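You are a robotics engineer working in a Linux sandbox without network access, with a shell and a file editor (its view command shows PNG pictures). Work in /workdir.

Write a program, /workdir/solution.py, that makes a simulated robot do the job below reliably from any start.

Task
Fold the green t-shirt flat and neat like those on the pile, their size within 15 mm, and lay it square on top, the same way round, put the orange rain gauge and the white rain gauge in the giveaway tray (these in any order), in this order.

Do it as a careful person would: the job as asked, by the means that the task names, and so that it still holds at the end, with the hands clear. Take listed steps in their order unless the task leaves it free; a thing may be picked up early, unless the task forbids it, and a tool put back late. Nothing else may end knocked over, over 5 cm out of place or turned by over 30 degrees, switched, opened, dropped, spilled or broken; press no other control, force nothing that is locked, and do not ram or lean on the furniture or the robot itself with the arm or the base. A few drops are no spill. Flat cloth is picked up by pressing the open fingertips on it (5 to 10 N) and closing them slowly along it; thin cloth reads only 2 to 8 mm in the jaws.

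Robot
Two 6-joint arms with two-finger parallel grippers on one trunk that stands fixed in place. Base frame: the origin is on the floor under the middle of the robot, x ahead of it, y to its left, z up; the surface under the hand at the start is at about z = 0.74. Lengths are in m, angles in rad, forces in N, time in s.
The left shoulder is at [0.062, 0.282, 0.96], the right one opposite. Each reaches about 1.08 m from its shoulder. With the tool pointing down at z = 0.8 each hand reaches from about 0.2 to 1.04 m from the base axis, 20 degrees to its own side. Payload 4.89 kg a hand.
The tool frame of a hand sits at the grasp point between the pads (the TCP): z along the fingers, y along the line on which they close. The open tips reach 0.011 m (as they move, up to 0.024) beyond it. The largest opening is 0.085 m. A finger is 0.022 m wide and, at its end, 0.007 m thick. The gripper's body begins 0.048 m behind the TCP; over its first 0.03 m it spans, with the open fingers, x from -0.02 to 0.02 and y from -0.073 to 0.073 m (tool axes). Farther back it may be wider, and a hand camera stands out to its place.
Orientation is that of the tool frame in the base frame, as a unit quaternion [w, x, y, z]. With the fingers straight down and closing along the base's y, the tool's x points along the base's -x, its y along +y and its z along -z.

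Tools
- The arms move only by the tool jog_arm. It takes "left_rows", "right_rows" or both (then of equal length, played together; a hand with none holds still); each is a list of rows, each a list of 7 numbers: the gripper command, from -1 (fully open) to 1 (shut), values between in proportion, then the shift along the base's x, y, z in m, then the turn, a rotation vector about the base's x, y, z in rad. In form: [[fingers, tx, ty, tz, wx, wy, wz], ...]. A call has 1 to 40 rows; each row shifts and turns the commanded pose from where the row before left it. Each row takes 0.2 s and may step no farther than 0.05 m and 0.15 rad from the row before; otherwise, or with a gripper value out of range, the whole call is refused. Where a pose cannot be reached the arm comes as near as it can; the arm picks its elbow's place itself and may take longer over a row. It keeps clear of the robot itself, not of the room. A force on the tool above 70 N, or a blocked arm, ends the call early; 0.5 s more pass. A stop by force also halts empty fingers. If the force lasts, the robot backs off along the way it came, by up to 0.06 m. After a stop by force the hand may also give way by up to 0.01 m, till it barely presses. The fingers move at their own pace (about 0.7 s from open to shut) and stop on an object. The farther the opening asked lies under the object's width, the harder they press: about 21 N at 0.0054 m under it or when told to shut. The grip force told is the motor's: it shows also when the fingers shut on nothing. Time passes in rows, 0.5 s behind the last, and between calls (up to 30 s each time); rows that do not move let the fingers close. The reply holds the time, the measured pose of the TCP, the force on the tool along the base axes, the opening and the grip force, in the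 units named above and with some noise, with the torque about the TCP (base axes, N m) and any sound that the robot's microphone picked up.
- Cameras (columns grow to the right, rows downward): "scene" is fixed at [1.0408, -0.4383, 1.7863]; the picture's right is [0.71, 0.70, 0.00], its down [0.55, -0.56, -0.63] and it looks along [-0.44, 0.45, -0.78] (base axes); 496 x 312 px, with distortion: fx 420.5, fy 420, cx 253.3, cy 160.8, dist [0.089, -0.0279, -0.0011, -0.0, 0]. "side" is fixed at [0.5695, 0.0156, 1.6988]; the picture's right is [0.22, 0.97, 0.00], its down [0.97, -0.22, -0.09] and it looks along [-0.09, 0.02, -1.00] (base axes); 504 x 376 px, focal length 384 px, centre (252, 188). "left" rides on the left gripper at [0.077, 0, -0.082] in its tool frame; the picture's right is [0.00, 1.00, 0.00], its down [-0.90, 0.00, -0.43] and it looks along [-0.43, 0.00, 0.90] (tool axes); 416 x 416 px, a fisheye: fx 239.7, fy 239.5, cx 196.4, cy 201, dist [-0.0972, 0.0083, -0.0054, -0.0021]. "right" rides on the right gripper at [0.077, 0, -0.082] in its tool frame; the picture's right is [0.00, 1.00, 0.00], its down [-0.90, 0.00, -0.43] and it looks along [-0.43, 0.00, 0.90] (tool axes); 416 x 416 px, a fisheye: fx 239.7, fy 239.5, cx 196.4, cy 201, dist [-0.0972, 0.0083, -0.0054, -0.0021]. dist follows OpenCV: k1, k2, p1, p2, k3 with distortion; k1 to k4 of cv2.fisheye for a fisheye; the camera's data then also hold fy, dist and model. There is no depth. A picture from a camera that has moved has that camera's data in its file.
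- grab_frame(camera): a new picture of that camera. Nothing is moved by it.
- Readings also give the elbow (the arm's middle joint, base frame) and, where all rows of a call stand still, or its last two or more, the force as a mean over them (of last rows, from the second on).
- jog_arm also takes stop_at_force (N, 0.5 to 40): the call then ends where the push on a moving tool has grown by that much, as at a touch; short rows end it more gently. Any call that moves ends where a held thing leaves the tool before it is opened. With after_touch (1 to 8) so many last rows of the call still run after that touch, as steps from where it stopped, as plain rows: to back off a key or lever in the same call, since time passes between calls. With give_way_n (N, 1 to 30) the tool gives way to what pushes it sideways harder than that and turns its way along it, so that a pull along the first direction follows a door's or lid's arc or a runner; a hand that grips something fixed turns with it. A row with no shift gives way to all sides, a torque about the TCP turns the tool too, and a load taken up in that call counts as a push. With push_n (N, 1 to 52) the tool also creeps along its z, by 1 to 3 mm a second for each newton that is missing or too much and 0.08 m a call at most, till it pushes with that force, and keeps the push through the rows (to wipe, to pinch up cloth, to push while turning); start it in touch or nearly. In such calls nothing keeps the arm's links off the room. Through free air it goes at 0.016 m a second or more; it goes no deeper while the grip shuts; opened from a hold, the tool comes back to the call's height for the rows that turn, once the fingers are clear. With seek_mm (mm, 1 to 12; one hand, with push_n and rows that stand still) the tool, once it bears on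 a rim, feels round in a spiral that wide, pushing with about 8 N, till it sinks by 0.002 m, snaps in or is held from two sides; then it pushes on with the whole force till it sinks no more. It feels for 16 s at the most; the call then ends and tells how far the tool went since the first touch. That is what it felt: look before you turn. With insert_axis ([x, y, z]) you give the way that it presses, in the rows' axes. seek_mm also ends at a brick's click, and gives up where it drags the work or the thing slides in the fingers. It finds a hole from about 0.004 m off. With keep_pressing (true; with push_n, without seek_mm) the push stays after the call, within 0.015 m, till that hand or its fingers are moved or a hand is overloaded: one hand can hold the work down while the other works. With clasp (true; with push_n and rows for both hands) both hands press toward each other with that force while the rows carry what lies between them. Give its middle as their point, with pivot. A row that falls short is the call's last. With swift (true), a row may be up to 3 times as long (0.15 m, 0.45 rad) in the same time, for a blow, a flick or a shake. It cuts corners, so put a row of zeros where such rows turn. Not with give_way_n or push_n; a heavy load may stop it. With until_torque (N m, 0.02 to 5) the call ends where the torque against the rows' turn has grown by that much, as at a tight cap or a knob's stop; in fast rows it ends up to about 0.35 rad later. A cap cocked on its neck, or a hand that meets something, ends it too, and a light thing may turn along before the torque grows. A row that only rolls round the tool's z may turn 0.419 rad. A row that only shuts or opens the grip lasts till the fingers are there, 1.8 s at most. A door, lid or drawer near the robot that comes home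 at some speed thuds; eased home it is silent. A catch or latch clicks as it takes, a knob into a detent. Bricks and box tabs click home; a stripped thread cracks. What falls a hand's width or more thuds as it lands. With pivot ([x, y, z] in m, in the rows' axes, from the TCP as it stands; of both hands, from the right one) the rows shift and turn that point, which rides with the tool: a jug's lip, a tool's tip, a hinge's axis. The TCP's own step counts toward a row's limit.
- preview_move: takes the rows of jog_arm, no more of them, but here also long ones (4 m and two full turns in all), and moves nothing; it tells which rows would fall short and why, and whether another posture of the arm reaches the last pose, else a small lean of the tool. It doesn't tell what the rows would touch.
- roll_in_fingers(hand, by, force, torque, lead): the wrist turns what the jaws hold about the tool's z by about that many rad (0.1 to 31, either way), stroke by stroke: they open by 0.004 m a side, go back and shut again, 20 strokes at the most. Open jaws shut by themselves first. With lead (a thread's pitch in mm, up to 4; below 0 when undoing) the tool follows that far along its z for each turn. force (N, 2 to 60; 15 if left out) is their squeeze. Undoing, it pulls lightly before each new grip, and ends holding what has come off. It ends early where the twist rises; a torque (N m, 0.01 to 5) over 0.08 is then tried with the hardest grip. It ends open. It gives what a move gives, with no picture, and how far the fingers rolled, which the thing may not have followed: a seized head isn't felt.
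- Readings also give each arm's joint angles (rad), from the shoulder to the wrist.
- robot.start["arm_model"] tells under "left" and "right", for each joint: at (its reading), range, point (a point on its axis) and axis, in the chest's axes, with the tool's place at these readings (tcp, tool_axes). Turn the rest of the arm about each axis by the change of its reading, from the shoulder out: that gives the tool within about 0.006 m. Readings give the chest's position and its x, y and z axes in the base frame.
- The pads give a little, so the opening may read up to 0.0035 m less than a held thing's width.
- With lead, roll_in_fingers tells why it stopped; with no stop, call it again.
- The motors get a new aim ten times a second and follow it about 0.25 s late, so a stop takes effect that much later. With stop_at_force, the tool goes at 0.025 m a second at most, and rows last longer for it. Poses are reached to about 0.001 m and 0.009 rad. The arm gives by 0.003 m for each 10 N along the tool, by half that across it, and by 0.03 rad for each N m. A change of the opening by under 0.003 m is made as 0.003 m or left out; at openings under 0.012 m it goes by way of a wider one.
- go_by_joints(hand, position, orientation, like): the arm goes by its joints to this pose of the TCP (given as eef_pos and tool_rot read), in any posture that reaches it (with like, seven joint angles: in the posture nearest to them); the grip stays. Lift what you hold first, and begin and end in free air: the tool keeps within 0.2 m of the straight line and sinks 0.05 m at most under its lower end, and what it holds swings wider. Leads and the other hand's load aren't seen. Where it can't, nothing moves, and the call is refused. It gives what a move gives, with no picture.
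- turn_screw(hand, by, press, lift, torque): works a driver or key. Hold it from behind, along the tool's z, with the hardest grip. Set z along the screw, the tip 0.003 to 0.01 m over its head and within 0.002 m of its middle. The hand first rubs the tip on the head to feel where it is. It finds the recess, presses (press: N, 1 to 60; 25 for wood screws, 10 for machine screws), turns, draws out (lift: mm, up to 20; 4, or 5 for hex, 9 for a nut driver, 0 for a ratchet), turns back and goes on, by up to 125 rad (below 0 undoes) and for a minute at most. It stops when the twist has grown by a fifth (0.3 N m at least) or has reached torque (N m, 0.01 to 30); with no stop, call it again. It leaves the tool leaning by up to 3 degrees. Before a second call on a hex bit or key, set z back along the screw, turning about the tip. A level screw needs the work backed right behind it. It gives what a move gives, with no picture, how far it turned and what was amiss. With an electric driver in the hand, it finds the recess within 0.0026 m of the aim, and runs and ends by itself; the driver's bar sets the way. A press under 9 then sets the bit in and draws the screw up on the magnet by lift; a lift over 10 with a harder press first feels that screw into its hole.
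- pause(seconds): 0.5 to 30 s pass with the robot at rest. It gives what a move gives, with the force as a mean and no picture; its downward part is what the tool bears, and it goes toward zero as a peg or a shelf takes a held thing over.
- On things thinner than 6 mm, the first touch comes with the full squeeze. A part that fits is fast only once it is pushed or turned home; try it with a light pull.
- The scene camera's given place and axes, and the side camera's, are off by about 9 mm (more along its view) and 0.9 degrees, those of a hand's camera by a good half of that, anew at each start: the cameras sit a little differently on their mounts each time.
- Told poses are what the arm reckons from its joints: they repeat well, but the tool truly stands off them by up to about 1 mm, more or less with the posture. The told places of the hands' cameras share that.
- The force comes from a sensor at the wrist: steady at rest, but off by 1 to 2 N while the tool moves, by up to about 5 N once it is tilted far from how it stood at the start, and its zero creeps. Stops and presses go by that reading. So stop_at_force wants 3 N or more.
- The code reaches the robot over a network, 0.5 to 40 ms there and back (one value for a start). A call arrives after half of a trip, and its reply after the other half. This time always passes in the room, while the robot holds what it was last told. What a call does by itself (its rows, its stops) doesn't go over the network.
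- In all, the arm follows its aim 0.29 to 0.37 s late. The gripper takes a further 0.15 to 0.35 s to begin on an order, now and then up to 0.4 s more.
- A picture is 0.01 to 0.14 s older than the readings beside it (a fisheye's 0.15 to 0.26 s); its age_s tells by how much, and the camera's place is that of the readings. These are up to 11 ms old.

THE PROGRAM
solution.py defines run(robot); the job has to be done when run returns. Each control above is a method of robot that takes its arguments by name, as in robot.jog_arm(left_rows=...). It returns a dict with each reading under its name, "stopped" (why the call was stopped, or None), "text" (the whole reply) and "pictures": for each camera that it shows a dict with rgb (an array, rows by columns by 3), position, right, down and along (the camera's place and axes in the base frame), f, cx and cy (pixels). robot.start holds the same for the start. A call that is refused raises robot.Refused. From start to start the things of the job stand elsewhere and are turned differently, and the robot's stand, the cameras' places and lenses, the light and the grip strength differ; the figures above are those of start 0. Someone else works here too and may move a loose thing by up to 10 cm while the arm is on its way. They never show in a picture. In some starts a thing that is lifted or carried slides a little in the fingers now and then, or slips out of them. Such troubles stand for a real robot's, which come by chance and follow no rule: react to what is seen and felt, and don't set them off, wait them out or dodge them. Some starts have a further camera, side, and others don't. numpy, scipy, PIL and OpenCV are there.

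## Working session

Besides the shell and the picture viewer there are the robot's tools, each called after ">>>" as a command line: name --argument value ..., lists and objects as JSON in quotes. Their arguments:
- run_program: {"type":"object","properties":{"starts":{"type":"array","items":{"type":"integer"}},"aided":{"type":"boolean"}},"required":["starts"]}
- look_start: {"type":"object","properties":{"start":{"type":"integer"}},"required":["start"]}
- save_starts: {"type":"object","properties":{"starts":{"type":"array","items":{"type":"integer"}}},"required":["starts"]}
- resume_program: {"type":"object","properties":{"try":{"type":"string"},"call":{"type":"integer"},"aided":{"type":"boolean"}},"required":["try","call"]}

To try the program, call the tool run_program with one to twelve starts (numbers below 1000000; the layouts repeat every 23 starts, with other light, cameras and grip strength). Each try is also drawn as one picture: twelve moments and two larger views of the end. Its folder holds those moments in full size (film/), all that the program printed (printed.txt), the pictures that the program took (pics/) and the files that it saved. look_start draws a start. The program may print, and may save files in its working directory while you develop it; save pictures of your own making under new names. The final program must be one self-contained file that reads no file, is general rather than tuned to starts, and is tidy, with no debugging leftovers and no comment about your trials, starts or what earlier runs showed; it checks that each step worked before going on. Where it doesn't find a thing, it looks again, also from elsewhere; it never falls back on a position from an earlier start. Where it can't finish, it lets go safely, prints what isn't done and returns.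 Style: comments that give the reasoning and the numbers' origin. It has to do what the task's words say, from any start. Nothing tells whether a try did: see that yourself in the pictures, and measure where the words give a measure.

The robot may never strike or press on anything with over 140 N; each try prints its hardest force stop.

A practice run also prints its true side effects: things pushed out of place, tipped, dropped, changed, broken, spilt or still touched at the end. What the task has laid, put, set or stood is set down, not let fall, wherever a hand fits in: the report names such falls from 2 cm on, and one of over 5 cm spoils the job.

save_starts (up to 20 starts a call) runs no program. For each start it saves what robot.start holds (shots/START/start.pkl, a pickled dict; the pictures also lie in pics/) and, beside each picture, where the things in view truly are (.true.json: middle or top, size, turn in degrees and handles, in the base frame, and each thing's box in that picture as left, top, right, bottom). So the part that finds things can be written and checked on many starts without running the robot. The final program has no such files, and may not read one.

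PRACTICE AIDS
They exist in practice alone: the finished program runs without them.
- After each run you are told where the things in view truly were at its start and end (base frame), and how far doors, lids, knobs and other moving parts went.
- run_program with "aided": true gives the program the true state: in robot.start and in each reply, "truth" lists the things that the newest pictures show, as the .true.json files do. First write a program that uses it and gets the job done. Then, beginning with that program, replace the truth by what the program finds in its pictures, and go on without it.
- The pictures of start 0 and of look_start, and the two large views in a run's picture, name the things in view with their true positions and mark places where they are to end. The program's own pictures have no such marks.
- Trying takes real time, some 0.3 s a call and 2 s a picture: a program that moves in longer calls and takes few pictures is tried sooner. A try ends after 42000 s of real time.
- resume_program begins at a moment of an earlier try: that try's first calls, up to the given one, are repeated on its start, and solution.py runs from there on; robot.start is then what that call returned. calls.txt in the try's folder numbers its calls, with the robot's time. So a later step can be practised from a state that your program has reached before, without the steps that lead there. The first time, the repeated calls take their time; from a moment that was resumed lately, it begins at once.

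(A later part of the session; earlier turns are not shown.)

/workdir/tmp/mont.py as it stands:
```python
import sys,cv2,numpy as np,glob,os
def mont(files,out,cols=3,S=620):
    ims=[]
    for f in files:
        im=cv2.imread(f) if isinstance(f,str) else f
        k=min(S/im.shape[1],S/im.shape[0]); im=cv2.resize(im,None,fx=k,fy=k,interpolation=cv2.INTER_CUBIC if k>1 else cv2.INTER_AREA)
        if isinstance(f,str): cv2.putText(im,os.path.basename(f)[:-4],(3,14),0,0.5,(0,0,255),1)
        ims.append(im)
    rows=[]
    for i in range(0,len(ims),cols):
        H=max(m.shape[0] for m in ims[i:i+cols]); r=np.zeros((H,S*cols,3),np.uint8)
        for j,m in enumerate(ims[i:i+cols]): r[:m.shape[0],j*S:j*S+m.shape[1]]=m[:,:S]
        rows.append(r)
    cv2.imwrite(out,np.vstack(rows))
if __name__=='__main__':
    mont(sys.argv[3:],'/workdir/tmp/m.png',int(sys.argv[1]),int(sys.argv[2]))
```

```bash
cd /workdir && cat dev/cloth.py
```

```text
from plan import *
STILL = {"time": 0.4}
PILE_TOP = 0.802
PILE_PRINT_Z, PILE_PRINT = 0.795, -0.027 + 0.005j
PLY = 0.0015
WIDTH, LENGTH = 0.212, 0.238
CREASE = 0.004
SHIRT_LENGTH = -HEM_CORNER.real


class Setback(Exception):
    """A step did not work out; the caller lets go, looks again and goes on from what it sees."""


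class Cloth:
    def __init__(self, arms, near, left, mount, pile):
        self.arms, self.near, self.left, self.mount = arms, near, left, mount
        self.home = self.pile = pile
        self.spot = complex(min(near + 0.25, 0.83), max(np.clip(left - 0.55, -0.08, 0.1), pile[0].imag + 0.47))
        self.grid = Grid(near - 0.08, near + 0.65, self.spot.imag - 0.48, self.spot.imag + 0.45, 0.0015)
        self.held = {}

    # Moving

    def move(self, *steps, **options):
        if any(p is None for step in steps for p in step.values()):
            raise Setback("a pose is out of reach")
        stopped = self.arms.move(*steps, **options)
        if stopped:
            raise Setback(stopped)

    def pinch(self, targets, surface=TABLE, turn=0.0, shift=0.0, opening=0.045):
        """Press the tips on the cloth (the arm's give makes that about 8 N) and close them along it."""
        standing = [self.arms.pose(h) for h in HANDS if h not in targets]
        poses = plan_pinch(targets, surface, turn, shift, *standing)
        if poses is None:
            raise Setback("no way to reach the cloth there")
        for deeper in (0, 0.002):
            def above(dz):
                return {h: shifted(p, dz=dz - deeper) for h, p in poses.items()}
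            self.move({**above(0.08), **{h + "_grip": opening for h in poses}, "speed": 0.45}, above(0.018),
                      {**above(0), "time": 0.4}, {h + "_grip": 0 for h in poses}, swift=True)
            if all(self.arms.width(h) > 0.0015 for h in poses):
                self.held.update(poses)
                return
            self.release(poses)
        raise Setback("the fingers found no cloth")

    def release(self, hands=HANDS, opening=0.038):
        def raised(dz):
            poses = {h: shifted(self.arms.pose(h), dz=dz) for h in hands}
            return {h: leaned(h, p[:3], p[3], p[4:]) if not reachable(h, p, 0.1) else p for h, p in poses.items()}
        self.arms.move({h + "_grip": opening for h in hands}, {**raised(0.03), "speed": 0.15},
                       {**raised(0.08), "speed": 0.4}, swift=True)
        for hand in hands:
            self.held.pop(hand, None)

    def holding(self):
        """The middle between the two pinches, and the way from the right one to the left one."""
        left, right = (cx(self.held[h]) for h in HANDS)
        return (left + right) / 2, left - right

    def carried(self, middle, line, z, tilt=0.0):
        """Poses that hold the pinches at the ends of line; the tools turn along with the cloth."""
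        turn = direction(line / self.holding()[1])
        for apart in (0, 0.1, 0.2, 0.3):
            poses = {h: leaned(h, xyz(middle + SIDE[h] * line / 2, z - SIDE[h] * tilt / 2), p[3] + np.angle(turn),
                               vec(cx(p[4:]) * turn + (h == "right") * apart * direction(line)))
                     for h, p in self.held.items()}
            if any(p is None for p in poses.values()) or gap(*[limbs(h, poses[h]) for h in HANDS]) > CLEARANCE:
                break
        return poses

    def swung(self, first, last, tilt=0.0):
        """Steps from one (middle, line, height) to another along which the hands keep their distance."""
        (a, line, low), (b, end, high) = first, last
        shares = np.linspace(0, 1, 2 + int(abs(np.angle(end / line)) / 0.35))[1:]
        return [self.carried(a + k * (b - a), line * (end / line) ** k, low + k * (high - low), k * tilt) for k in shares]

    def hang(self, middle, line, z, tilt=0.0):
        """Lift the cloth to hang there, or as near to there as the arms reach; returns where."""
        while middle.real > 0.3 and any(p is None for p in self.carried(middle + 0.02, line, z, tilt).values()):
            middle -= 0.02
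        start, was = self.holding()
        raised = start + 0.2 * (middle - start), was * direction(line / was) ** 0.1, TABLE + 0.125
        self.move(self.carried(*raised), *self.swung(raised, (middle, line, z), tilt), {"time": 0.2}, speed=0.3, swift=True)
        return middle

    def drag_down(self, start, line, way, depth, surface=TABLE, tilt=0.0, end=0.03):
        """Lower hanging cloth at 45 degrees, so that it lies down behind the hands without a wrinkle."""
        goal = start + way * (depth + 0.03)
        self.move(self.carried(start, line, surface + depth + 0.02, tilt),
                  self.carried(goal - 0.07 * way, line, surface + 0.075),
                  {**self.carried(goal, line, surface + end), "speed": 0.12})

    # Looking

    def picture(self, point, z, aside=True):
        """The right hand's picture from above a point; the left hand stands aside unless it holds cloth."""
        rest = {"left": pose(xyz(complex(max(self.spot.real - 0.05, 0.5), self.spot.imag + 0.45), 1.02))}
        there = {"right": leaned("right", xyz(point, z), 0), "right_grip": MAX_OPENING}
        crowded = abs(cx(self.arms.pose("left")) - point) < 0.25
        steps = [there] if not aside else [rest, there] if crowded else [{**rest, **there}]
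        self.move(*steps, STILL, speed=0.6, swift=True)
        return remounted(self.arms.picture("right"), self.mount)

    def shape(self, cam, z=TABLE + 0.004):
        view = self.grid.view(cam, z)
        middle, way = self.pile
        off_pile = (cx(self.grid.xy) - middle) / way
        found = blobs(cloth_mask(view) & ((np.abs(off_pile.real) > 0.15) | (np.abs(off_pile.imag) > 0.135)), 4000)
        if not found:
            raise Setback("the shirt is not to be seen")
        return Shape(self.grid, view, found[0])

    def look(self, point=None, height=1.13, z=TABLE + 0.004):
        return self.shape(self.picture(self.spot - 0.02 if point is None else point, height, not self.held), z)

    # Spreading the shirt

    def shake_out(self, tip, inward):
        """Hung from a sleeve's tip, the shirt's lowest point is the opposite corner of the hem. Laid down by
        these two it shows the other sleeve; hung from that sleeve and the hem's corner it falls open."""
        spot = self.spot
        self.pinch({"right": (tip + 0.016 * inward, 1j * inward)})

        def right(dy, z):
            return {"right": leaned("right", xyz(spot - 0.02 + 1j * dy, z), 0)}
        self.move({"right": shifted(self.held["right"], dz=0.08)},
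                  {**right(0.1, 1.36), "left": pose(xyz(spot - 0.05 + 0.47j, 1.05)), "speed": 0.4}, {"time": 0.6},
                  {**right(0.0, 1.25), "speed": 0.3}, {**right(-self.C["drag"], self.C["dragz"]), "speed": 0.3},
                  {**right(-0.4, 0.98), "left": leaned("left", xyz(spot + 0.03 + 0.08j, 1.1), 0), "speed": 0.3},
                  {"time": 0.2}, swift=True)
        tip, inward = self.shape(self.arms.picture("left")).tip(1j)
        self.pinch({"left": (tip + 0.018 * inward, 1j * inward)})
        self.held = {h: pose(self.arms.pose(h)[:3]) for h in HANDS}
        start = self.hang(spot - 0.15 - 0.05j, 0.42j, 1.14)
        self.move(STILL, self.carried(start, 0.42j, 1.08),
                  {**self.carried(start + 0.33, 0.42j, TABLE + 0.05), "speed": 0.25})
        self.release(["right"])
        self.move({"left": leaned("left", self.arms.pose("left")[:3], 0, (0, -0.4))}, swift=True)
        self.held["left"] = self.arms.pose("left")
        shirt = self.look(spot - 0.05 - 0.1j, 1.17)
        side, origin, turn, misfit = shirt.sleeve()
        guess = origin + turn * mirrored(SLEEVE_TIP, side)
        if misfit > 0.008 or guess.imag < start.imag:
            raise Setback("no free sleeve shows beside the hem")
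        tip, inward = shirt.tip(turn * mirrored(0.1 + 1j, side), guess)
        self.pinch({"right": (tip + 0.018 * inward, 1j * inward)}, turn=np.angle(1j / (cx(self.held["left"]) - tip)))
        line, z = direction(0.28 + 1j), TABLE + 0.53
        start = self.hang(spot + 0.33 + 0.06j, 0.28 * line, z, 0.05)
        if self.arms.move(self.carried(start, self.C["span"] * line, z, 0.05), stop_at_force=3):
            line *= abs(cx(self.arms.pose("left") - self.arms.pose("right"))) - 0.03
        else:
            line *= self.C["span"]
        self.drag_down(start, line, -1, 0.5, tilt=0.05, end=0.035)
        self.release()

    def draw_nearer(self, tip, inward):
        """The left hand draws a tip that the right one cannot reach toward the table's near edge."""
        self.move({"right": pose(xyz(self.spot - 0.1 - 0.35j, 1.05))}, speed=0.6, swift=True)
        self.pinch({"left": (tip + 0.016 * inward, 1j * inward)})
        p = self.held["left"]
        goal = complex(self.near + 0.08, min(tip.imag, 0.42 - self.near / 2.5))
        self.move({"left": shifted(p, dz=0.03)}, {"left": pose(xyz(goal, p[2] + 0.03), p[3])},
                  {"left": pose(xyz(goal, TABLE + 0.03), p[3])})
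        self.release(["left"])

    def lay_by_shoulders(self, origin, turn):
        """Hung from its shoulders the shirt sheds every fold; it is then laid face up, collar to the right."""
        shoulder = -0.055 + 0.125j
        face = 1 if self.face_up else -1
        self.pinch({h: (origin + turn * mirrored(shoulder, SIDE[h] * face), turn) for h in HANDS},
                   turn=np.angle(1 / (1j * turn * face)))
        line = 2 * shoulder.imag + 0.005
        start = self.hang(self.spot + 0.26j, line, TABLE + 0.49)
        self.drag_down(start, line, -1j, 0.44)
        self.release()

    def fold_line(self, shirt, side):
        """The ends of the first fold's line on that side, by the collar and the hem's corner; None if the
        corner does not lie flat."""
        origin, turn, misfit = shirt.collar()
        hem_origin, hem_turn, hem_misfit = shirt.hem(side, origin, turn)
        if misfit > 0.006 or hem_misfit > 0.005:
            return None
        offset = 1j * side * (WIDTH / 2 - CREASE)
        return {"right": (shirt.ends(origin + turn * offset, turn)[1] - 0.015 * turn, 1j * turn),
                "left": (hem_origin + hem_turn * (offset - SHIRT_LENGTH + 0.013), 1j * hem_turn)}

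    def spread(self):
        """Returns the side to fold first, and its line."""
        shirt = self.look(self.heap + 0.02, 1.05)
        for _ in range(6):
            origin, turn, misfit = shirt.collar()
            self.face_up = shirt.drop is not None or shirt.dark > 0.0003
            open_top = misfit < 0.006 and shirt.area > 0.12
            if open_top and self.face_up and abs(np.angle(turn / -1j)) < 0.7:
                for side in (1, -1):
                    line = self.fold_line(shirt, side)
                    if line and min(point.real for point, _ in line.values()) > self.near + 0.03:
                        return side, line
            if open_top:
                self.lay_by_shoulders(origin, turn)
            else:
                outer = shirt.line[shirt.line.imag > shirt.middle.imag] - shirt.middle
                tip, inward = shirt.tip(direction(outer[np.argmax(np.abs(outer))]))
                if abs(tip - cx(BASE["right"])) < 0.95:
                    self.shake_out(tip, inward)
                else:
                    self.draw_nearer(tip, inward)
            shirt = self.look()
        raise Setback("the shirt would not lie flat")

    # Folding

    def fold_sides(self, side, line):
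        """A side is tucked under by pinching the ends of its fold line and lifting till the flap hangs free;
        laid down outward, the flap ends underneath. The crease is taut between the hands, hence straight."""
        self.pinch(line, opening=0.04, turn=np.angle(1j / (line["left"][0] - line["right"][0])))
        span = 0.43j
        start = self.hang(self.spot + side * (WIDTH / 2 - 0.39) + 0.013j, span, TABLE + 0.41)
        self.drag_down(start, span, side, 0.36)
        self.release()
        shirt = self.look()
        origin, turn, misfit = shirt.collar()
        point, turn, bow = shirt.edge(origin, turn, side, -0.44, -0.08)
        out = -1j * side * turn
        hem, shoulder = shirt.ends(point + out * (WIDTH - CREASE), turn)
        print("CHECK tuck1", misfit, bow, abs(hem - shoulder), abs(point - origin))
        if misfit > 0.006 or bow > 0.012 or abs(abs(hem - shoulder) - 0.458) > 0.025:
            raise Setback("the first side is not folded straight")
        self.pinch({"left": (hem + 0.013 * turn, out), "right": (shoulder - 0.015 * turn, out)}, opening=0.04)
        middle, span = self.holding()
        # Only the second flap is lifted clear; the first one stays shut under the cloth on the table.
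        self.move(self.carried(middle - 0.03 * out, span, TABLE + 0.08),
                  self.carried(middle - 0.12 * out, span, TABLE + 0.164), STILL,
                  self.carried(middle - 0.035 * out, span, TABLE + 0.055),
                  {**self.carried(middle + self.C["over"] * out, span, TABLE + 0.03), "speed": 0.1}, speed=0.2)
        self.release()

    def across(self, middle, way, inset=0.024):
        """Two pinches across the folded shirt, closing along it."""
        return {h: (middle + SIDE[h] * 1j * way * (WIDTH / 2 - inset), way) for h in HANDS}

    def fold_half(self):
        """Creases open where they hang free, so the lower half goes under in two short steps."""
        shirt = self.look(height=1.1, z=TABLE + 0.007)
        middle, way, size = shirt.box(-1j)
        print("RECT strip", size, shirt.area / size.real / size.imag)
        top, tuck = middle + way * size.real / 2, self.C["a"]
        self.pinch(self.across(top - way * (size.real - tuck), way), TABLE + PLY, opening=0.04)
        crease, span = self.holding()
        self.move(self.carried(crease + 0.3 * tuck * way, span, TABLE + 0.03 + 0.6 * tuck),
                  self.carried(crease + 0.85 * tuck * way, span, TABLE + 0.022 + tuck), {"time": 0.2},
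                  self.carried(crease + 0.75 * tuck * way, span, TABLE + 0.005 + tuck),
                  {**self.carried(crease, span, TABLE + 0.032), "speed": 0.12}, speed=0.2)
        self.release()
        shirt = self.look(height=1.1, z=TABLE + 0.007)
        middle, way, size = shirt.box(way)
        print("RECT hem", size, shirt.area / size.real / size.imag)
        top, crease = middle + way * size.real / 2, middle - way * size.real / 2
        rest = size.real - LENGTH
        if self.C["V"] == 1:
            self.pinch(self.across(top - way * (LENGTH - CREASE), way), TABLE + PLY, opening=0.04)
            span, radius = self.holding()[1], rest - 0.02
            arc = [self.carried(crease + way * (rest * np.cos(a)), span, TABLE + 0.026 + self.C["h"] * radius * np.sin(a))
                   for a in np.linspace(0.4, 2.6, 6)]
            self.move(*arc, {**self.carried(crease - way * (rest - 0.004), span, TABLE + 0.033), "speed": 0.1}, speed=0.2)
        else:
            self.pinch(self.across(top - way * 0.045, way, 0.028), TABLE + PLY, opening=0.04)
            span, free = self.holding()[1], size.real - 0.045 - 0.02
            fold, upper = crease - way * rest, LENGTH - 0.045 - 0.02
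            self.move(self.carried(top - way * 0.08, span, TABLE + 0.1), self.carried(crease + way * 0.02, span, TABLE + 0.02 + free),
                      self.carried(fold - way * 0.01, span, TABLE + 0.024 + upper), {"time": 0.2},
                      self.carried(fold + way * (upper - 0.03), span, TABLE + 0.065),
                      {**self.carried(fold + way * (upper + 0.02), span, TABLE + 0.036), "speed": 0.1}, speed=0.2)
        self.release()
        shirt = self.look(middle - way * 0.2 + 0.03, 1.03, TABLE + 0.01)
        middle, way, size = shirt.box(way)
        print("RECT half", size, shirt.area / size.real / size.imag)
        return shirt

    # The pile

    def find_print(self, point, z):
        mark = drop_mark(self.picture(point + 0.06, 1.06), vec(point), z)
        if mark is None:
            raise Setback("the print on the pile is not to be seen")
        return cx(mark[0]), cx(mark[1])

    def find_pile(self, near):
        point, way = self.find_print(near, PILE_PRINT_Z)
        way *= np.exp(-0.023j)
        self.pile = point - way * PILE_PRINT, way

    def fetch_pile(self, shirt):
        """One hand alone crumples the folded shirt, so the pile slides to where both hands reach it."""
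        home, home_way = self.home
        best = None
        for x in np.arange(max(self.near + 0.15, 0.5), self.near + 0.35, 0.02):
            for y in np.arange(home.imag, shirt.line.imag.min() - 0.18, 0.02):
                chord = complex(x, y) - home
                turn = np.clip(2 * np.angle(chord / (1j * home_way)), -abs(chord) / 0.6, abs(chord) / 0.6)
                way = np.exp(1j * np.clip(np.angle(home_way) + turn, -0.35, 0.35))
                reach = abs(complex(x, y) + way * (0.08 + 0.08j) - cx(BASE["left"]))
                cost = abs(chord) + 0.7 * abs(chord.real) + 10 * max(reach - 0.95, 0)
                if best is None or cost < best[0]:
                    best = cost, complex(x, y), way
        _, goal, goal_way = best
        middle, way = self.pile
        press = pose(xyz(middle - 0.03, PILE_TOP + 0.004))
        turn = goal_way / way
        there = pose(xyz(goal - 0.03 * turn, press[2]), np.angle(turn))
        self.move({"right": shifted(press, dz=0.08), "right_grip": MAX_OPENING, "speed": 0.4},
                  {"right": shifted(press, dz=0.015)}, {"right": press, "speed": 0.04})
        self.arms.move({"right": there}, speed=0.1, push_n=14)
        self.arms.move({"right": shifted(self.arms.pose("right"), dz=0.1)})
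        self.find_pile(goal)
        print("PILE", goal, np.angle(goal_way), self.pile[0], np.angle(self.pile[1]))

    def put_on_pile(self, shirt):
        """Pinched through all layers at its open end, the folded shirt hangs as a closed loop and keeps its shape."""
        middle, way, size = shirt.box(-1j)
        inset = 0.042
        pile, pile_way = self.pile
        self.pinch(self.across(middle + way * (size.real / 2 - inset), way, 0.027), TABLE + 3 * PLY,
                   np.angle(pile_way / way), pile - middle)
        start, span = self.holding()
        depth = size.real - inset
        line, goal = span * pile_way / way, pile + pile_way * (size.real / 2 - inset)
        begin = goal - pile_way * (depth + 0.01)
        lifted = start - (depth - 0.03) * way, span, PILE_TOP + depth + 0.04
        self.move(self.carried(start - 0.04 * way, span, TABLE + 0.1),
                  self.carried(start - (depth - 0.03) * way, span, TABLE + depth + 0.01),
                  self.carried(*lifted), *self.swung(lifted, (begin, line, lifted[2])), STILL, speed=0.2)
        self.spy()
        self.move(self.carried(begin, line, PILE_TOP + depth + 0.005),
                  self.carried(goal - 0.04 * pile_way, line, PILE_TOP + 0.062),
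                  {**self.carried(goal, line, PILE_TOP + 0.032), "speed": 0.08}, speed=0.15)
        self.release(opening=0.045)

    def return_pile(self):
        """Two open fingers push the pile steadily along an arc; the shirt's print shows where it has got to."""
        middle, way = self.pile
        point, print_way = self.find_print(middle, PILE_TOP + 0.013)
        offset, twist = (point - middle) / way, print_way / way
        print("ON PILE", offset, np.angle(twist))
        home, home_way = self.home
        for _ in range(5):
            error = (home - middle) / way
            if abs(error) < 0.008 and abs(np.angle(home_way / way)) < 0.06:
                return
            face = max((1, -1, 1j, -1j), key=lambda n: (error / n).real)
            half = (0.122 if face.imag == 0 else 0.1075) + 0.011
            length = abs(error) if abs(np.angle(error / face)) < 0.6 else (error / face).real
            length -= 0.05 * (length > 0.15)
            turn = np.clip(np.angle(home_way / way), -length / 0.5, length / 0.5)
            slip = np.clip(np.angle(error / face) - turn / 2, -0.2, 0.2)
            count = int(np.ceil(length / 0.03))
            normals = way * face * np.exp(1j * turn * np.arange(count + 1) / count)
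            path = middle + np.r_[0, np.cumsum(normals[1:] + normals[:-1]) / 2 * np.exp(1j * slip) * length / count]
            poses = [pose(xyz(c - half * n, TABLE + 0.018), np.angle(n), 0.2 * vec(n)) for c, n in zip(path, normals)]
            before, after = shifted(poses[0], *vec(-0.025 * normals[0])), shifted(poses[-1], *vec(-0.025 * normals[-1]))
            self.move({"right": shifted(before, dz=0.16), "speed": 0.4}, {"right": before}, swift=True)
            self.arms.move({"right": poses[0], "speed": 0.08}, *[{"right": p} for p in poses[1:]], speed=0.15)
            for _ in range(2):
                if not self.arms.move({"right": after}, {"right": shifted(after, dz=0.14)}):
                    break
            point, print_way = self.find_print(path[-1] + offset * normals[-1] / face, PILE_TOP + 0.013)
            way = print_way / twist
            middle = point - offset * way
            print("PUSH", face, length, "miss", (middle - path[-1]) / normals[-1], np.angle(way * face / normals[-1]), "left", home - middle, np.angle(home_way / way))
            self.pile = middle, way
```

```bash
cd /workdir && cat dev/hook.py dev/rig.py dev/xutil.py dev/fake.py tmp/t6.py tmp/rows.py tmp/sub.py; ls runs | tail -20; tail -30 runs/016_start9/log.txt
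```

```text
"""Development wrapper: saves what the program sees, with the truth drawn in."""
from rig import *
import cloth, traceback
from cloth import *
class Dev(Cloth):
    def shape(self,cam,z=TABLE+0.004):
        f=sys._getframe(1); tag=(f.f_back if f.f_code.co_name=='look' else f).f_code.co_name
        t=shirt(self.arms,tag); s=Cloth.shape(self,cam,z); save(tag,draw(s,t)); pickle.dump((cam,t),open('c%02d_%s.pkl'%(cnt[0],tag),'wb')); return s
    def spy(self):
        for c in('scene','side'):
            try: save('spy',self.arms.picture(c)['rgb'])
            except Exception: pass
        shirt(self.arms,'spy')
    def find_print(self,point,z):
        cam=self.picture(point+0.06,1.06); t=thing(self.arms.truth,'green t-shirt'); p=thing(self.arms.truth,'folded green t-shirt'); print('TRUTH',p and (p['centre'],p['yaw']),t)
        G=around(vec(point),0.2,0.001); save('pile',G.view(cam,z)); pickle.dump((cam,t),open('c%02d_pile.pkl'%cnt[0],'wb'))
        m=drop_mark(cam,vec(point),z)
        if m is None: raise Setback('no print')
        return cx(m[0]),cx(m[1])
    def oblique(self):
        c,u=self.pile; V=[]
        for k in (1,1j,-1j):
            n=u*k; p=pose(xyz(c-0.2*n,0.9),np.angle(n),0.45*vec(n))
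            if reachable('right',p): self.arms.move({'right':shifted(p,dz=0.1)},{'right':p},STILL,speed=0.5,swift=True); V.append(self.arms.picture('right')['rgb'][::-1,::-1][140:400,60:370])
        if V: save('oblique',np.vstack(V))
"""Development stand-ins: rigid things by truth, calibration, logging."""
from xutil import *
from dbg import *
STILL={'time':0.4}
def calibrate(a,P):
    out=outward('right',P); cams=[]
    for yaw,lo,ls,dist,bx,by in [(1.7,0.7,0,0.45,0,0),(1.7,0.3,0,0.25,0,-0.4),(0,0.35,0,0.4,0.6,-0.2),(0,0.3,0.5,0.25,0,-0.2),(0,0.7,0,0.35,0,-0.75),(0,0.3,-0.5,0.25,0,-0.2),(0,0.35,0,0.4,-0.6,-0.2),(-1.7,0.3,0,0.25,0,-0.4),(-1.7,0.7,0,0.45,0,0)]:
        p=pose([0,0,0],out+yaw,lo*heading(out)+ls*heading(out+np.pi/2))
        ray=unit(np.array([-0.43,0,0.9])+bx*np.array([0,1,0])+by*np.array([-0.9,0,-0.43]))
        p[:3]=P-rotation_of(p).apply(np.array([0.077,0,-0.082])+dist*ray)
        if reachable('right',p) and p[2]>0.89: a.move({'right':p},STILL,speed=0.5,swift=True); cams.append(a.picture('right'))
    e=np.zeros(6)
    for it in range(2):
        M=[(c,drop_mark(remounted(c,e),P[:2],P[2])) for c in cams]; M=[(c,m) for c,m in M if m]
        e,P,r=fit_mount([(c,project(remounted(c,e),at(m[0],P[2]))) for c,m in M],P)
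    u=np.mean([cx(m[1]) for c,m in M]); u=u/abs(u)*np.exp(-0.023j); c=cx(P)+u*(0.027-0.005j)
    print('CAL',e,r,c,np.degrees(np.angle(u))); return e,c,u
def clear2(a,T):
    near,left=EDGE[start_no()%23]; h='left'
    def fresh(n,z):
        t=thing(T,n)
        for k in range(4):
            a.move({h:leaned(h,at(t['centre'],z),0),'left_grip':0.075},speed=0.4,swift=True); a.picture(h); t2=thing(a.truth,n) or t
            if np.linalg.norm(np.subtract(t2['centre'],t['centre']))<0.005: break
            t=t2
        return t2
    for i,n in enumerate(('orange rain gauge','white rain gauge')):
        a.move({h:leaned(h,at(thing(T,n)['centre'],1.0),0)},speed=0.4,swift=True)
        for k in range(3):
            if carry(a,h,fresh(n,0.89)['centre'],(near+0.23+0.075*i,left-0.04),0.82,0,0,0.075) and not a.state['stopped']: break
    for k in range(3):
        a.move({h:leaned(h,at(thing(T,'giveaway tray')['centre'],1.0),0)},speed=0.4,swift=True)
        t=fresh('giveaway tray',0.89); T.append({**t,'centre':[*t['centre'][:2],0.76+1e-4*(k+1)]})
        if t['centre'][1]>left-0.1: break
        y=wrap(2*np.radians(t['yaw']+90))/2; g=np.array(t['centre'][:2])-0.062*heading(y)
        p,q=pose(at(g,0.778),y+np.pi/2),pose([near+0.09,left-0.07-0.062,0.778],0)
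        if y>0: q[3]=np.pi*0.999
        else: q[1]+=0.124
        if y>0: p[3]-=np.pi; q[3]=0
        a.move({h:shifted(p,dz=0.08),'left_grip':0.035},{h:p,'speed':0.1},{'left_grip':0})
        st=a.move({h:shifted(q,dz=0.002)},{h:q}); a.move({'left_grip':0.035},{h:shifted(a.pose(h),dz=0.2)})
        if not st: break
import os,pickle
from base import *
np.set_printoptions(precision=3,suppress=True,linewidth=220)
Z=0.74
import sys
def logto(): sys.stdout=open('log.txt','w',buffering=1)
def start_no(): return int(os.getcwd().split('start')[-1].split('_')[0])
def thing(T,name):
    t=[t for t in T if t['name']==name and 'centre' in t]
    return max(t,key=lambda t:t['centre'][2]) if t else None
def shirt(a,tag=''):
    t=thing(a.truth,'green t-shirt')
    if t: print('SHIRT',tag,'open',t['lies_open'],'own',t['own_corners'],'neck',t['neck'],'top',t['top_z'],{k:v for k,v in t.items() if k not in('name','centre','corners','own_corners','neck','top_z','lies_open','box')},flush=True)
    return t
cnt=[0]
def save(tag,rgb):
    cnt[0]+=1; cv2.imwrite('v%02d_%s.png'%(cnt[0],tag),rgb[:,:,::-1])
def survey(a):
    a.move({'right':pose([0.68,-0.45,1.2]),'left':pose([0.68,0.25,1.2])})
    return pickle.load(open('/workdir/dev/layouts.pkl','rb'))[start_no()%23]
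EDGE={0:(.4,.6),1:(.3,.5),2:(.55,.45),3:(.4,.5),4:(.4,.5),5:(.6,.55),6:(.25,.55),7:(.3,.5),8:(.2,.5),9:(.35,.55),10:(.2,.8),11:(.4,.6),12:(.45,.45),13:(.4,.6),14:(.25,.45),15:(.4,.6),16:(.25,.65),17:(.25,.45),18:(.25,.65),19:(.65,.45),20:(.6,.8),21:(.35,.55),22:(.55,.45)}
def carry(a,h,src,dst,z,y0,y1,w):
    p,q=leaned(h,at(src,z),y0),leaned(h,at(dst,z),y1)
    if p[4:].any() or q[4:].any():
        l=max(p[4:],q[4:],key=np.linalg.norm); p[4:]=l; q[4:]=l
    a.move({h:shifted(p,dz=0.15),h+'_grip':w},{h:shifted(p,dz=0.03)},{h:p,'speed':0.1})
    a.move({h+'_grip':0,'time':0.2})
    if a.width(h)<0.001: a.move({h+'_grip':w},{h:shifted(p,dz=0.25)}); return False
    a.move({h:shifted(p,dz=0.13)},{h:shifted(q,dz=0.13)},{h:shifted(q,dz=0.02)},{h:shifted(q,dz=0.001),'speed':0.05})
    a.move({h+'_grip':w,'time':0.4},{h:shifted(q,dz=0.15)}); return True
def clear(a,T):
    near,left=EDGE[start_no()%23]
    for i,n in enumerate(('orange rain gauge','white rain gauge')):
        c=thing(T,n)['centre']
        for k in range(3):
            if carry(a,'left',c,(near+0.30+0.1*i,left-0.05),0.82,0,0,0.07): break
            a.picture('left'); c=(thing(a.truth,n) or thing(T,n))['centre']
    t=thing(T,'giveaway tray'); y=wrap(2*np.radians(t['yaw']+90))/2   # long side along y when y=0
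    n=heading(y); g=np.array(t['centre'][:2])-0.062*n
    carry(a,'left',g,(near+0.11,left-0.075+0.062),0.785,y+np.pi/2,0,0.03)
def tipz(w): return 0.024-0.013*(w/0.085)**2.5
def pinch(a,P,w=0.04,push=7,rows=4):
    """P: hand-> pose with z = surface"""
    a.move({**{h:shifted(p,dz=0.09) for h,p in P.items()},**{h+'_grip':w for h in P}},{h:shifted(p,dz=tipz(w)+0.012) for h,p in P.items()})
    a.move({**{h+'_grip':w for h in P},'time':0.8},push_n=push)
    a.move({**{h+'_grip':0 for h in P},'time':0.2*rows,'ramp':True},push_n=push)
"""A stand-in robot that only follows rows; catches typos and unreachable poses before a real run."""
import sys,os,pickle,importlib.util
sys.path.insert(0,'/workdir/dev')
import numpy as np
from scipy.spatial.transform import Rotation as R
from base import arm_posture
class Fake:
    class Refused(Exception): pass
    def __init__(s,start,pic):
        s.start=pickle.load(open(f'/workdir/shots/{start%23}/start.pkl','rb')); s.s=dict(s.start); s.pic=pic; s.t=0
    def jog_arm(s,**k):
        s.s=dict(s.s)
        for h in('left','right'):
            rows=k.get(h+'_rows')
            if rows is None: continue
            p=np.array(s.s[h+'_eef_pos']); w,x,y,z=s.s[h+'_tool_rot']; r=R.from_quat([x,y,z,w]); m=3 if k.get('swift') else 1
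            for row in rows:
                assert np.linalg.norm(row[1:4])<=0.05*m and np.linalg.norm(row[4:])<=0.15*m,row
                p=p+row[1:4]; r=R.from_rotvec(row[4:])*r
                f=arm_posture(h,p,r)
                if f is None: print('UNREACH',h,p,file=sys.stderr)
            x,y,z,w=r.as_quat(); s.s[h+'_eef_pos']=p.tolist(); s.s[h+'_tool_rot']=[w,x,y,z]; s.s[h+'_grip_width']=max(0.005,(1-rows[-1][0])/2*0.085)
            if f: q=f[0]; s.s[h+'_joint angles']=[q[0],q[1],0,*q[2:]]
            n=len(rows)
        s.s['clock']+=0.2*n+0.5; s.s['stopped']=None
        return s.s
    def grab_frame(s,camera): return s.pic(s,camera)
import sys,os,time; sys.path[:0]=['/workdir','/workdir/dev']
from fake import *
import solution, base, xutil, see, cv2, hook, cloth, plan
from see import *
def run(S):
    os.makedirs(f'/tmp/f_start{S}',exist_ok=True); os.chdir(f'/tmp/f_start{S}')
    near,left=xutil.EDGE[S%23]; T=pickle.load(open('/workdir/dev/layouts.pkl','rb'))[S%23]; pt=xutil.thing(T,'folded green t-shirt')
    home=complex(*pt['centre'][:2]),np.exp(1j*np.radians(pt['yaw']+90))
    f=Fake(S,None); a=base.Arms(f); a.verbose=False; J=cloth.Cloth(a,near,left,np.zeros(6),home); J.C=solution.CFG.get(S,solution.B); J.heap=complex(*xutil.thing(T,'green t-shirt')['centre'][:2]); J.spy=lambda:0
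    P=see.PATTERN; clip=lambda t,lo,hi:P.real.clip(-t,0)+1j*P.imag.clip(lo,hi); flat=lambda Z,d=0:J.spot-0.239j+d-1j*Z
    seq=[J.heap+np.array([0.15j,0.1,-0.1j,-0.1]),J.spot+np.array([0,-0.3j+0.08,-0.3j-0.1]),J.spot-0.085-0.14j+clip(1,-1,0.15)*np.exp(-2.7j),flat(P),flat(clip(1,-1,.106)),flat(clip(1,-.106,.106)),flat(clip(0.478-J.C['a'],-.106,.106)),flat(clip(0.238,-.106,.106),0.3j)]
    def shape(cam,z=0):
        im=np.full((*J.grid.shape,3),128,'u1'); cv2.fillPoly(im,[J.grid.pixel(vec(seq.pop(0))).astype('i4')],(100,160,40)); s=Shape(J.grid,im,im[...,0]==100); s.dark=1; return s
    J.shape=shape; a.picture=lambda c:dict(position=np.zeros(3),right=np.eye(3)[0],down=np.eye(3)[1],along=np.eye(3)[2]); J.find_print=lambda p,z:J.picture(p+0.06,1.06) and (p+J.pile[1]*cloth.PILE_PRINT*(z<0.8),J.pile[1])
    worst=[9,0]; jog=f.jog_arm
    def j2(**k):
        n=max(len(k.get(h+'_rows',[])) for h in HANDS)
        for i in range(n):
            r=jog(**{**k,**{h+'_rows':k[h+'_rows'][i:i+1] for h in HANDS if h+'_rows' in k}}); a.state=r
            try: g=plan.gap(*[plan.limbs(h,a.pose(h)) for h in HANDS])
            except TypeError: continue
            if g<worst[0]: worst[:]=g,[fr for fr in __import__('traceback').extract_stack() if 'cloth.py' in fr.filename][-2:][0].lineno if g<0.02 else 0
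        return r
    f.jog_arm=j2; sys.stdout=open('log.txt','w')
    try: J.fold_sides(*J.spread()); s=J.fold_half(); J.fetch_pile(s); J.put_on_pile(s); at_=J.pile; J.return_pile(); msg='ok pile %.2f %.2f -> %.2f %.2f'%(*vec(home[0]),*vec(at_[0]))
    except cloth.Setback as e: import traceback; msg='SETBACK %s %s'%(e,[fr.lineno for fr in traceback.extract_tb(e.__traceback__)])
    print(S,near,msg,'gap %.3f line %d'%tuple(worst),file=sys.stderr)
for S in ([int(x) for x in sys.argv[1:]] or solution.CFG): run(S)
import sys,glob; sys.path.insert(0,'/workdir/tmp')
from mont import mont
import numpy as np
run,size,keys=sys.argv[1],int(sys.argv[2]),sys.argv[3].split(',')
dirs=sorted(glob.glob(f'/workdir/runs/{run}_start*'),key=lambda d:int(d.split('start')[-1]))
if len(sys.argv)>4: dirs=[d for d in dirs if d.split('start')[-1] in sys.argv[4].split(',')]
F=[[x for x in sorted(glob.glob(d+'/v*.png')) if any(k in x.split('/')[-1] for k in keys)] for d in dirs]
n=max(map(len,F)); print([d.split('start')[-1] for d in dirs])
if n<=2: mont([x for f in F for x in f],'/workdir/tmp/m.png',max(1,1950//size),size)
else: mont([x for f in F for x in f+[np.zeros((10,size,3),'u1')]*(n-len(f))],'/workdir/tmp/m.png',n,size)
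def sub(f,*pairs):
    s=open(f).read()
    for a,b in pairs:
        assert s.count(a)==1,(f,a,s.count(a)); s=s.replace(a,b)
    open(f,'w').write(s)
013_start7
013_start8
014_start21
014_start26
014_start32
014_start44
014_start55
014_start9
015_start0
015_start11
015_start13
015_start21
015_start3
015_start9
016_start0
016_start17
016_start21
016_start26
016_start4
016_start9
SHIRT fold_half open 0.3 own [[0.69, 0.196, 0.757], [0.525, 0.194, 0.748], [0.569, 0.216, 0.753], [0.605, 0.225, 0.747]] neck [0.622, 0.14, 0.742] top 0.781 {}
RECT half (0.25028007118879014+0.30619475836374094j) 0.7121014492140917
  jog t=164.3 (5.7, real 5) r [ 0.545 -0.651  0.808 -0.002  0.002 -0.   ] F[ 0.1 -0.7  6.2] w0.0856 
  jog t=166.9 (2.6, real 9) r [ 0.492 -0.474  0.806  0.012  0.004 -0.02 ] F[ 2.9 -7.4 13.8] w0.0868 
  jog t=167.9 (1.0, real 3) r [ 0.49  -0.471  0.868  0.012 -0.004 -0.006] F[-0.2  0.6 -0.4] w0.0852 stopped in row 3 (right hand): the held thing left the tool; the commanded pose is now the
  jog t=170.2 (2.3, real 3) l [ 0.55   0.451  1.02   0.004 -0.002 -0.   ] F[ 0.  -0.1 -0.4] w0.0380 r [ 0.579 -0.469  1.059  0.004 -0.     0.002] F[ 0.8  0.  -0.5] w0.0852 
TRUTH ([0.521, -0.478, 0.792], -73.0) {'name': 'green t-shirt', 'centre': [0.624, 0.267, 0.754], 'corners': [[0.742, 0.356, 0.742], [0.538, 0.373, 0.757], [0.509, 0.161, 0.752], [0.728, 0.161, 0.77]], 'top_z': 0.781, 'own_corners': [[0.69, 0.196, 0.757], [0.525, 0.194, 0.748], [0.569, 0.216, 0.753], [0.605, 0.225, 0.747]], 'lies_open': 0.3, 'neck': [0.622, 0.14, 0.742]}
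PILE (0.52-0.46998081466667685j) 0.2991310121913162 (0.5212637055770708-0.47826337189314405j) 0.3034864930623968
  jog t=175.3 (5.1, real 85) l [ 0.722  0.16   0.769 -0.551  0.     0.   ] F[ 0.2 -0.2  5.8] w0.0044 r [ 0.566  0.185  0.773 -0.152  0.343 -0.044] F[0.1 2.9 6.3] w0.0000 
  jog t=178.7 (3.4, real 97) l [ 0.721  0.16   0.847 -0.551 -0.001 -0.002] F[-0.4 -0.2 -0.4] w0.0384 r [ 0.565  0.183  0.848 -0.15   0.335 -0.047] F[ 0.2  0.7 -1.5] w0.0380 
  jog t=185.3 (6.6, real 151) l [ 0.723  0.16   0.769 -0.549  0.005  0.003] F[0.9 1.2 8.5] w0.0060 r [ 0.567  0.185  0.773 -0.15   0.345 -0.048] F[0.1 1.3 9.5] w0.0048 
  jog t=194.0 (8.7, real 166) l [ 0.367 -0.443  1.046  1.473  0.139 -0.264] F[ 0.4 -0.5  0.3] w0.0048 r [ 0.415 -0.595  1.044  1.876 -0.097  0.323] F[-0.6  0.2 -0.2] w0.0020 
  jog t=194.8 (0.8, real 16) l [ 0.367 -0.443  1.046  1.473  0.139 -0.264] F[ 0.6 -0.8  0.4] w0.0048 r [ 0.415 -0.595  1.044  1.876 -0.094  0.323] F[-0.8  0.1 -0.1] w0.0020 
SHIRT spy open 0.17 own [[0.432, -0.328, 0.747], [0.345, -0.504, 0.717], [0.384, -0.617, 0.856], [0.425, -0.455, 0.935]] neck [0.405, -0.516, 1.01] top 1.044 {}
  jog t=198.3 (3.5, real 58) l [ 0.577 -0.377  0.835  1.47   0.134 -0.154] F[-0.5 -1.2  1.1] w0.0048 r [ 0.624 -0.529  0.835  1.872 -0.104  0.319] F[-2.2  0.   3.6] w0.0020 
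  jog t=200.5 (2.2, real 28) l [ 0.577 -0.378  0.915  1.47   0.134 -0.154] F[ 0.  -0.5  0. ] w0.0448 r [ 0.625 -0.529  0.915  1.872 -0.1    0.321] F[-0.5 -0.3  0.4] w0.0452 
  jog t=204.3 (3.8, real 3) l [0.55  0.45  1.02  0.01  0.004 0.   ] F[ 0.  -0.4 -0.6] w0.0448 r [ 0.582 -0.478  1.06   0.     0.002 -0.002] F[-0.5  0.1 -0.4] w0.0852 
TRUTH ([0.521, -0.478, 0.792], -73.0) {'name': 'green t-shirt', 'centre': [0.462, -0.467, 0.794], 'corners': [[0.612, -0.411, 0.804], [0.388, -0.295, 0.761], [0.319, -0.492, 0.712], [0.486, -0.648, 0.747]], 'top_z': 0.85, 'own_corners': [[0.431, -0.33, 0.746], [0.354, -0.498, 0.688], [0.494, -0.636, 0.748], [0.486, -0.426, 0.803]], 'lies_open': 0.35, 'neck': [0.597, -0.471, 0.808]}
FAIL Traceback (most recent call last):
  File "solution.py", line 12, in run
    J.fold_sides(*J.spread()); s=J.fold_half(); J.fetch_pile(s); J.put_on_pile(s); J.return_pile(); J.oblique()
                                                                                   ~~~~~~~~~~~~~^^
  File "/workdir/dev/cloth.py", line 346, in return_pile
    point, print_way = self.find_print(middle, PILE_TOP + 0.013)
                       ~~~~~~~~~~~~~~~^^^^^^^^^^^^^^^^^^^^^^^^^^
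  File "/workdir/dev/hook.py", line 18, in find_print
    if m is None: raise Setback('no print')
                  ^^^^^^^^^^^^^^^^^^^^^^^^^
cloth.Setback: no print
```

View /workdir/start0/pics/000_scene.png

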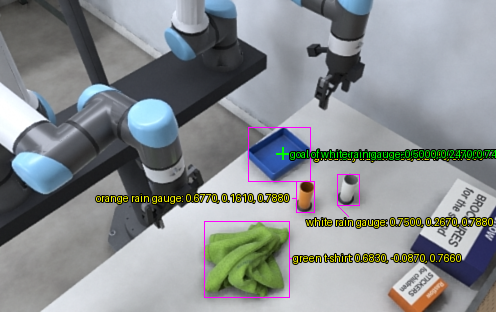

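```bash
cd /workdir && grep -n "" runs/016_start9/log.txt | sed -n '60,100p' | cut -c1-260; ls runs/016_start9; cat dev/dbg.py
```

```text
60:SHIRT fold_half open 0.54 own [[0.674, 0.245, 0.742], [0.556, 0.241, 0.742], [0.555, -0.13, 0.746], [0.576, -0.123, 0.741]] neck [0.603, -0.222, 0.742] top 0.771 {}
61:RECT strip (0.48288447992821387+0.21876906784842354j) 0.924768804973708
62:  jog t=137.7 (3.3, real 43) l [ 0.701  0.158  0.768 -0.026  0.008 -0.002] F[-1.3  1.4  7.5] w0.0036 r [ 0.537  0.162  0.77  -0.026  0.34  -0.011] F[-0.2  0.4  6.2] w0.0056 
63:  jog t=140.4 (2.7, real 91) l [ 0.7    0.156  0.773 -0.026 -0.    -0.006] F[ 0.4 -2.4  9.3] w0.0036 r [ 0.537  0.162  0.774 -0.024  0.346 -0.01 ] F[ 0.  -3.6 12.3] w0.0056 
64:  jog t=143.8 (3.4, real 77) l [ 0.7    0.158  0.848 -0.024 -0.006  0.002] F[-0.5 -0.4 -0.2] w0.0384 r [ 0.537  0.16   0.848 -0.024  0.335 -0.008] F[-1.   0.5 -2.1] w0.0384 
65:  jog t=146.3 (2.5, real 2) l [ 0.55   0.449  1.02  -0.006 -0.    -0.002] F[-0.1 -0.1 -0.3] w0.0384 r [0.58  0.    1.1   0.    0.002 0.002] F[-0.5  0.1 -0.7] w0.0848 
66:SHIRT fold_half open 0.45 own [[0.701, 0.117, 0.742], [0.553, 0.115, 0.747], [0.553, -0.104, 0.745], [0.575, -0.097, 0.741]] neck [0.6, -0.197, 0.742] top 0.781 {}
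67:RECT hem (0.40349334029943423+0.22174002027630746j) 0.9145543941166789
68:  jog t=149.8 (3.5, real 26) l [ 0.698  0.022  0.768 -0.04  -0.002  0.   ] F[-0.7 -0.1  8.6] w0.0060 r [ 0.533  0.03   0.769 -0.047  0.345 -0.018] F[-0.4  0.3  6. ] w0.0036 
69:  jog t=153.7 (3.9, real 56) l [ 0.712  0.352  0.773 -0.048  0.004  0.002] F[-0.6 -2.6  8.4] w0.0060 r [ 0.548  0.36   0.774 -0.051  0.337 -0.015] F[-0.6 -2.2  7.3] w0.0036 
70:  jog t=156.7 (3.0, real 48) l [ 0.712  0.353  0.849 -0.048  0.004  0.004] F[-0.1 -0.3 -0.2] w0.0380 r [ 0.548  0.36   0.849 -0.049  0.333 -0.014] F[-0.7  1.1 -1.6] w0.0384 
71:  jog t=158.6 (1.9, real 2) l [ 0.644  0.394  0.922 -0.032  0.002  0.004] F[-0.6  0.3  0.3] w0.0380 r [ 0.549  0.359  0.849 -0.049  0.333 -0.014] F[ 0.1  0.1 -1.5] w0.0384 
72:SHIRT fold_half open 0.3 own [[0.69, 0.196, 0.757], [0.525, 0.194, 0.748], [0.569, 0.216, 0.753], [0.605, 0.225, 0.747]] neck [0.622, 0.14, 0.742] top 0.781 {}
73:RECT half (0.25028007118879014+0.30619475836374094j) 0.7121014492140917
74:  jog t=164.3 (5.7, real 5) r [ 0.545 -0.651  0.808 -0.002  0.002 -0.   ] F[ 0.1 -0.7  6.2] w0.0856 
75:  jog t=166.9 (2.6, real 9) r [ 0.492 -0.474  0.806  0.012  0.004 -0.02 ] F[ 2.9 -7.4 13.8] w0.0868 
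76:  jog t=167.9 (1.0, real 3) r [ 0.49  -0.471  0.868  0.012 -0.004 -0.006] F[-0.2  0.6 -0.4] w0.0852 stopped in row 3 (right hand): the held thing left the tool; the commanded pose is now the
77:  jog t=170.2 (2.3, real 3) l [ 0.55   0.451  1.02   0.004 -0.002 -0.   ] F[ 0.  -0.1 -0.4] w0.0380 r [ 0.579 -0.469  1.059  0.004 -0.     0.002] F[ 0.8  0.  -0.5] w0.0852 
78:TRUTH ([0.521, -0.478, 0.792], -73.0) {'name': 'green t-shirt', 'centre': [0.624, 0.267, 0.754], 'corners': [[0.742, 0.356, 0.742], [0.538, 0.373, 0.757], [0.509, 0.161, 0.752], [0.728, 0.161, 0.77]], 'top_z': 0.781, 'own_corners': [[0.69, 0.196, 0.757], [0
79:PILE (0.52-0.46998081466667685j) 0.2991310121913162 (0.5212637055770708-0.47826337189314405j) 0.3034864930623968
80:  jog t=175.3 (5.1, real 85) l [ 0.722  0.16   0.769 -0.551  0.     0.   ] F[ 0.2 -0.2  5.8] w0.0044 r [ 0.566  0.185  0.773 -0.152  0.343 -0.044] F[0.1 2.9 6.3] w0.0000 
81:  jog t=178.7 (3.4, real 97) l [ 0.721  0.16   0.847 -0.551 -0.001 -0.002] F[-0.4 -0.2 -0.4] w0.0384 r [ 0.565  0.183  0.848 -0.15   0.335 -0.047] F[ 0.2  0.7 -1.5] w0.0380 
82:  jog t=185.3 (6.6, real 151) l [ 0.723  0.16   0.769 -0.549  0.005  0.003] F[0.9 1.2 8.5] w0.0060 r [ 0.567  0.185  0.773 -0.15   0.345 -0.048] F[0.1 1.3 9.5] w0.0048 
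83:  jog t=194.0 (8.7, real 166) l [ 0.367 -0.443  1.046  1.473  0.139 -0.264] F[ 0.4 -0.5  0.3] w0.0048 r [ 0.415 -0.595  1.044  1.876 -0.097  0.323] F[-0.6  0.2 -0.2] w0.0020 
84:  jog t=194.8 (0.8, real 16) l [ 0.367 -0.443  1.046  1.473  0.139 -0.264] F[ 0.6 -0.8  0.4] w0.0048 r [ 0.415 -0.595  1.044  1.876 -0.094  0.323] F[-0.8  0.1 -0.1] w0.0020 
85:SHIRT spy open 0.17 own [[0.432, -0.328, 0.747], [0.345, -0.504, 0.717], [0.384, -0.617, 0.856], [0.425, -0.455, 0.935]] neck [0.405, -0.516, 1.01] top 1.044 {}
86:  jog t=198.3 (3.5, real 58) l [ 0.577 -0.377  0.835  1.47   0.134 -0.154] F[-0.5 -1.2  1.1] w0.0048 r [ 0.624 -0.529  0.835  1.872 -0.104  0.319] F[-2.2  0.   3.6] w0.0020 
87:  jog t=200.5 (2.2, real 28) l [ 0.577 -0.378  0.915  1.47   0.134 -0.154] F[ 0.  -0.5  0. ] w0.0448 r [ 0.625 -0.529  0.915  1.872 -0.1    0.321] F[-0.5 -0.3  0.4] w0.0452 
88:  jog t=204.3 (3.8, real 3) l [0.55  0.45  1.02  0.01  0.004 0.   ] F[ 0.  -0.4 -0.6] w0.0448 r [ 0.582 -0.478  1.06   0.     0.002 -0.002] F[-0.5  0.1 -0.4] w0.0852 
89:TRUTH ([0.521, -0.478, 0.792], -73.0) {'name': 'green t-shirt', 'centre': [0.462, -0.467, 0.794], 'corners': [[0.612, -0.411, 0.804], [0.388, -0.295, 0.761], [0.319, -0.492, 0.712], [0.486, -0.648, 0.747]], 'top_z': 0.85, 'own_corners': [[0.431, -0.33, 0.74
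90:FAIL Traceback (most recent call last):
91:  File "solution.py", line 12, in run
92:    J.fold_sides(*J.spread()); s=J.fold_half(); J.fetch_pile(s); J.put_on_pile(s); J.return_pile(); J.oblique()
93:                                                                                   ~~~~~~~~~~~~~^^
94:  File "/workdir/dev/cloth.py", line 346, in return_pile
95:    point, print_way = self.find_print(middle, PILE_TOP + 0.013)
96:                       ~~~~~~~~~~~~~~~^^^^^^^^^^^^^^^^^^^^^^^^^^
97:  File "/workdir/dev/hook.py", line 18, in find_print
98:    if m is None: raise Setback('no print')
99:                  ^^^^^^^^^^^^^^^^^^^^^^^^^
100:cloth.Setback: no print
c01_spread.pkl
c02_shake_out.pkl
c03_shake_out.pkl
c04_spread.pkl
c05_fold_sides.pkl
c06_fold_half.pkl
c07_fold_half.pkl
c08_fold_half.pkl
c09_pile.pkl
c12_pile.pkl
calls.txt
film
film.png
log.txt
pics
printed.txt
solution.py
v01_spread.png
v02_shake_out.png
v03_shake_out.png
v04_spread.png
v05_fold_sides.png
v06_fold_half.png
v07_fold_half.png
v08_fold_half.png
v09_pile.png
v10_spy.png
v11_spy.png
v12_pile.png
from see import *
def draw(s,t=None,extra=()):
    v=s.view.copy(); G=s.grid; px=lambda z:np.round(G.pixel(vec(np.asarray(z)))).astype(np.int32)
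    o,r,m=s.collar(); txt='c%.1f'%(m*1e3)
    def piece(o,r,p,side,col):
        a,b=sorted(int(round(side*e/STEP)) for e in p); cv2.polylines(v,[px(o+r*PATTERN[np.arange(a,b)%len(PATTERN)])],False,col,1)
    piece(o,r,COLLAR_PIECE,1,(255,0,0))
    for side in(1,-1):
        o2,r2,m=s.hem(side,o,r); txt+=' h%.1f'%(m*1e3)
        if m<0.008: piece(o2,r2,HEM_PIECE,side,(0,0,255))
    side,o2,r2,m=s.sleeve(); txt+=' s%d:%.1f A%.3f %s'%(side,m*1e3,s.area,'F' if s.drop is not None else '')
    if m<0.008: piece(o2,r2,SLEEVE_PIECE,side,(255,0,255))
    if t:
        for p,n in zip(t['own_corners']+[t['neck']],'ABDCN'): q=tuple(int(k) for k in G.pixel(p)); cv2.putText(v,n,q,0,0.4,(255,0,0),1); cv2.circle(v,q,2,(255,0,0),-1)
    for z in extra: cv2.circle(v,tuple(int(k) for k in px(z)),3,(255,255,255),1)
    cv2.putText(v,txt,(5,v.shape[0]-8),0,0.6,(255,255,0),2)
    return v
```

```bash
cd /workdir && python tmp/rows.py 016 330 fold_sides,fold_half,spy 9 && python -c "
import cv2; print(cv2.imread('/workdir/tmp/m.png').shape)"
```

```text
['9']
(259, 1980, 3)
```

```bash
cd /workdir && python tmp/mont.py 3 600 runs/016_start9/v04_spread.png runs/016_start9/v05_fold_sides.png runs/016_start9/v06_fold_half.png runs/016_start9/v07_fold_half.png runs/016_start9/v08_fold_half.png runs/016_start9/v09_pile.png; sed -n '40,75p' runs/016_start9/calls.txt | cut -c1-220
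```

```text
40 60.2 s jog_arm
41 62.0 s jog_arm
42 62.0 s grab_frame
43 66.1 s jog_arm
44 73.3 s jog_arm
45 73.3 s grab_frame
46 77.7 s jog_arm
47 81.6 s jog_arm
48 84.8 s jog_arm
49 86.8 s jog_arm
50 87.7 s jog_arm
51 89.5 s jog_arm
52 89.5 s grab_frame
53 94.5 s jog_arm
54 98.3 s jog_arm
55 100.1 s jog_arm
56 104.5 s jog_arm
57 106.6 s jog_arm
58 108.4 s jog_arm
59 108.4 s grab_frame
60 111.5 s jog_arm
61 114.6 s jog_arm
62 118.2 s jog_arm
63 120.3 s jog_arm
64 122.1 s jog_arm
65 122.1 s grab_frame
66 125.2 s jog_arm
67 128.9 s jog_arm
68 131.8 s jog_arm
69 134.4 s jog_arm
70 134.4 s grab_frame
71 137.7 s jog_arm
72 140.4 s jog_arm
73 143.8 s jog_arm
74 146.3 s jog_arm
75 146.3 s grab_frame
```

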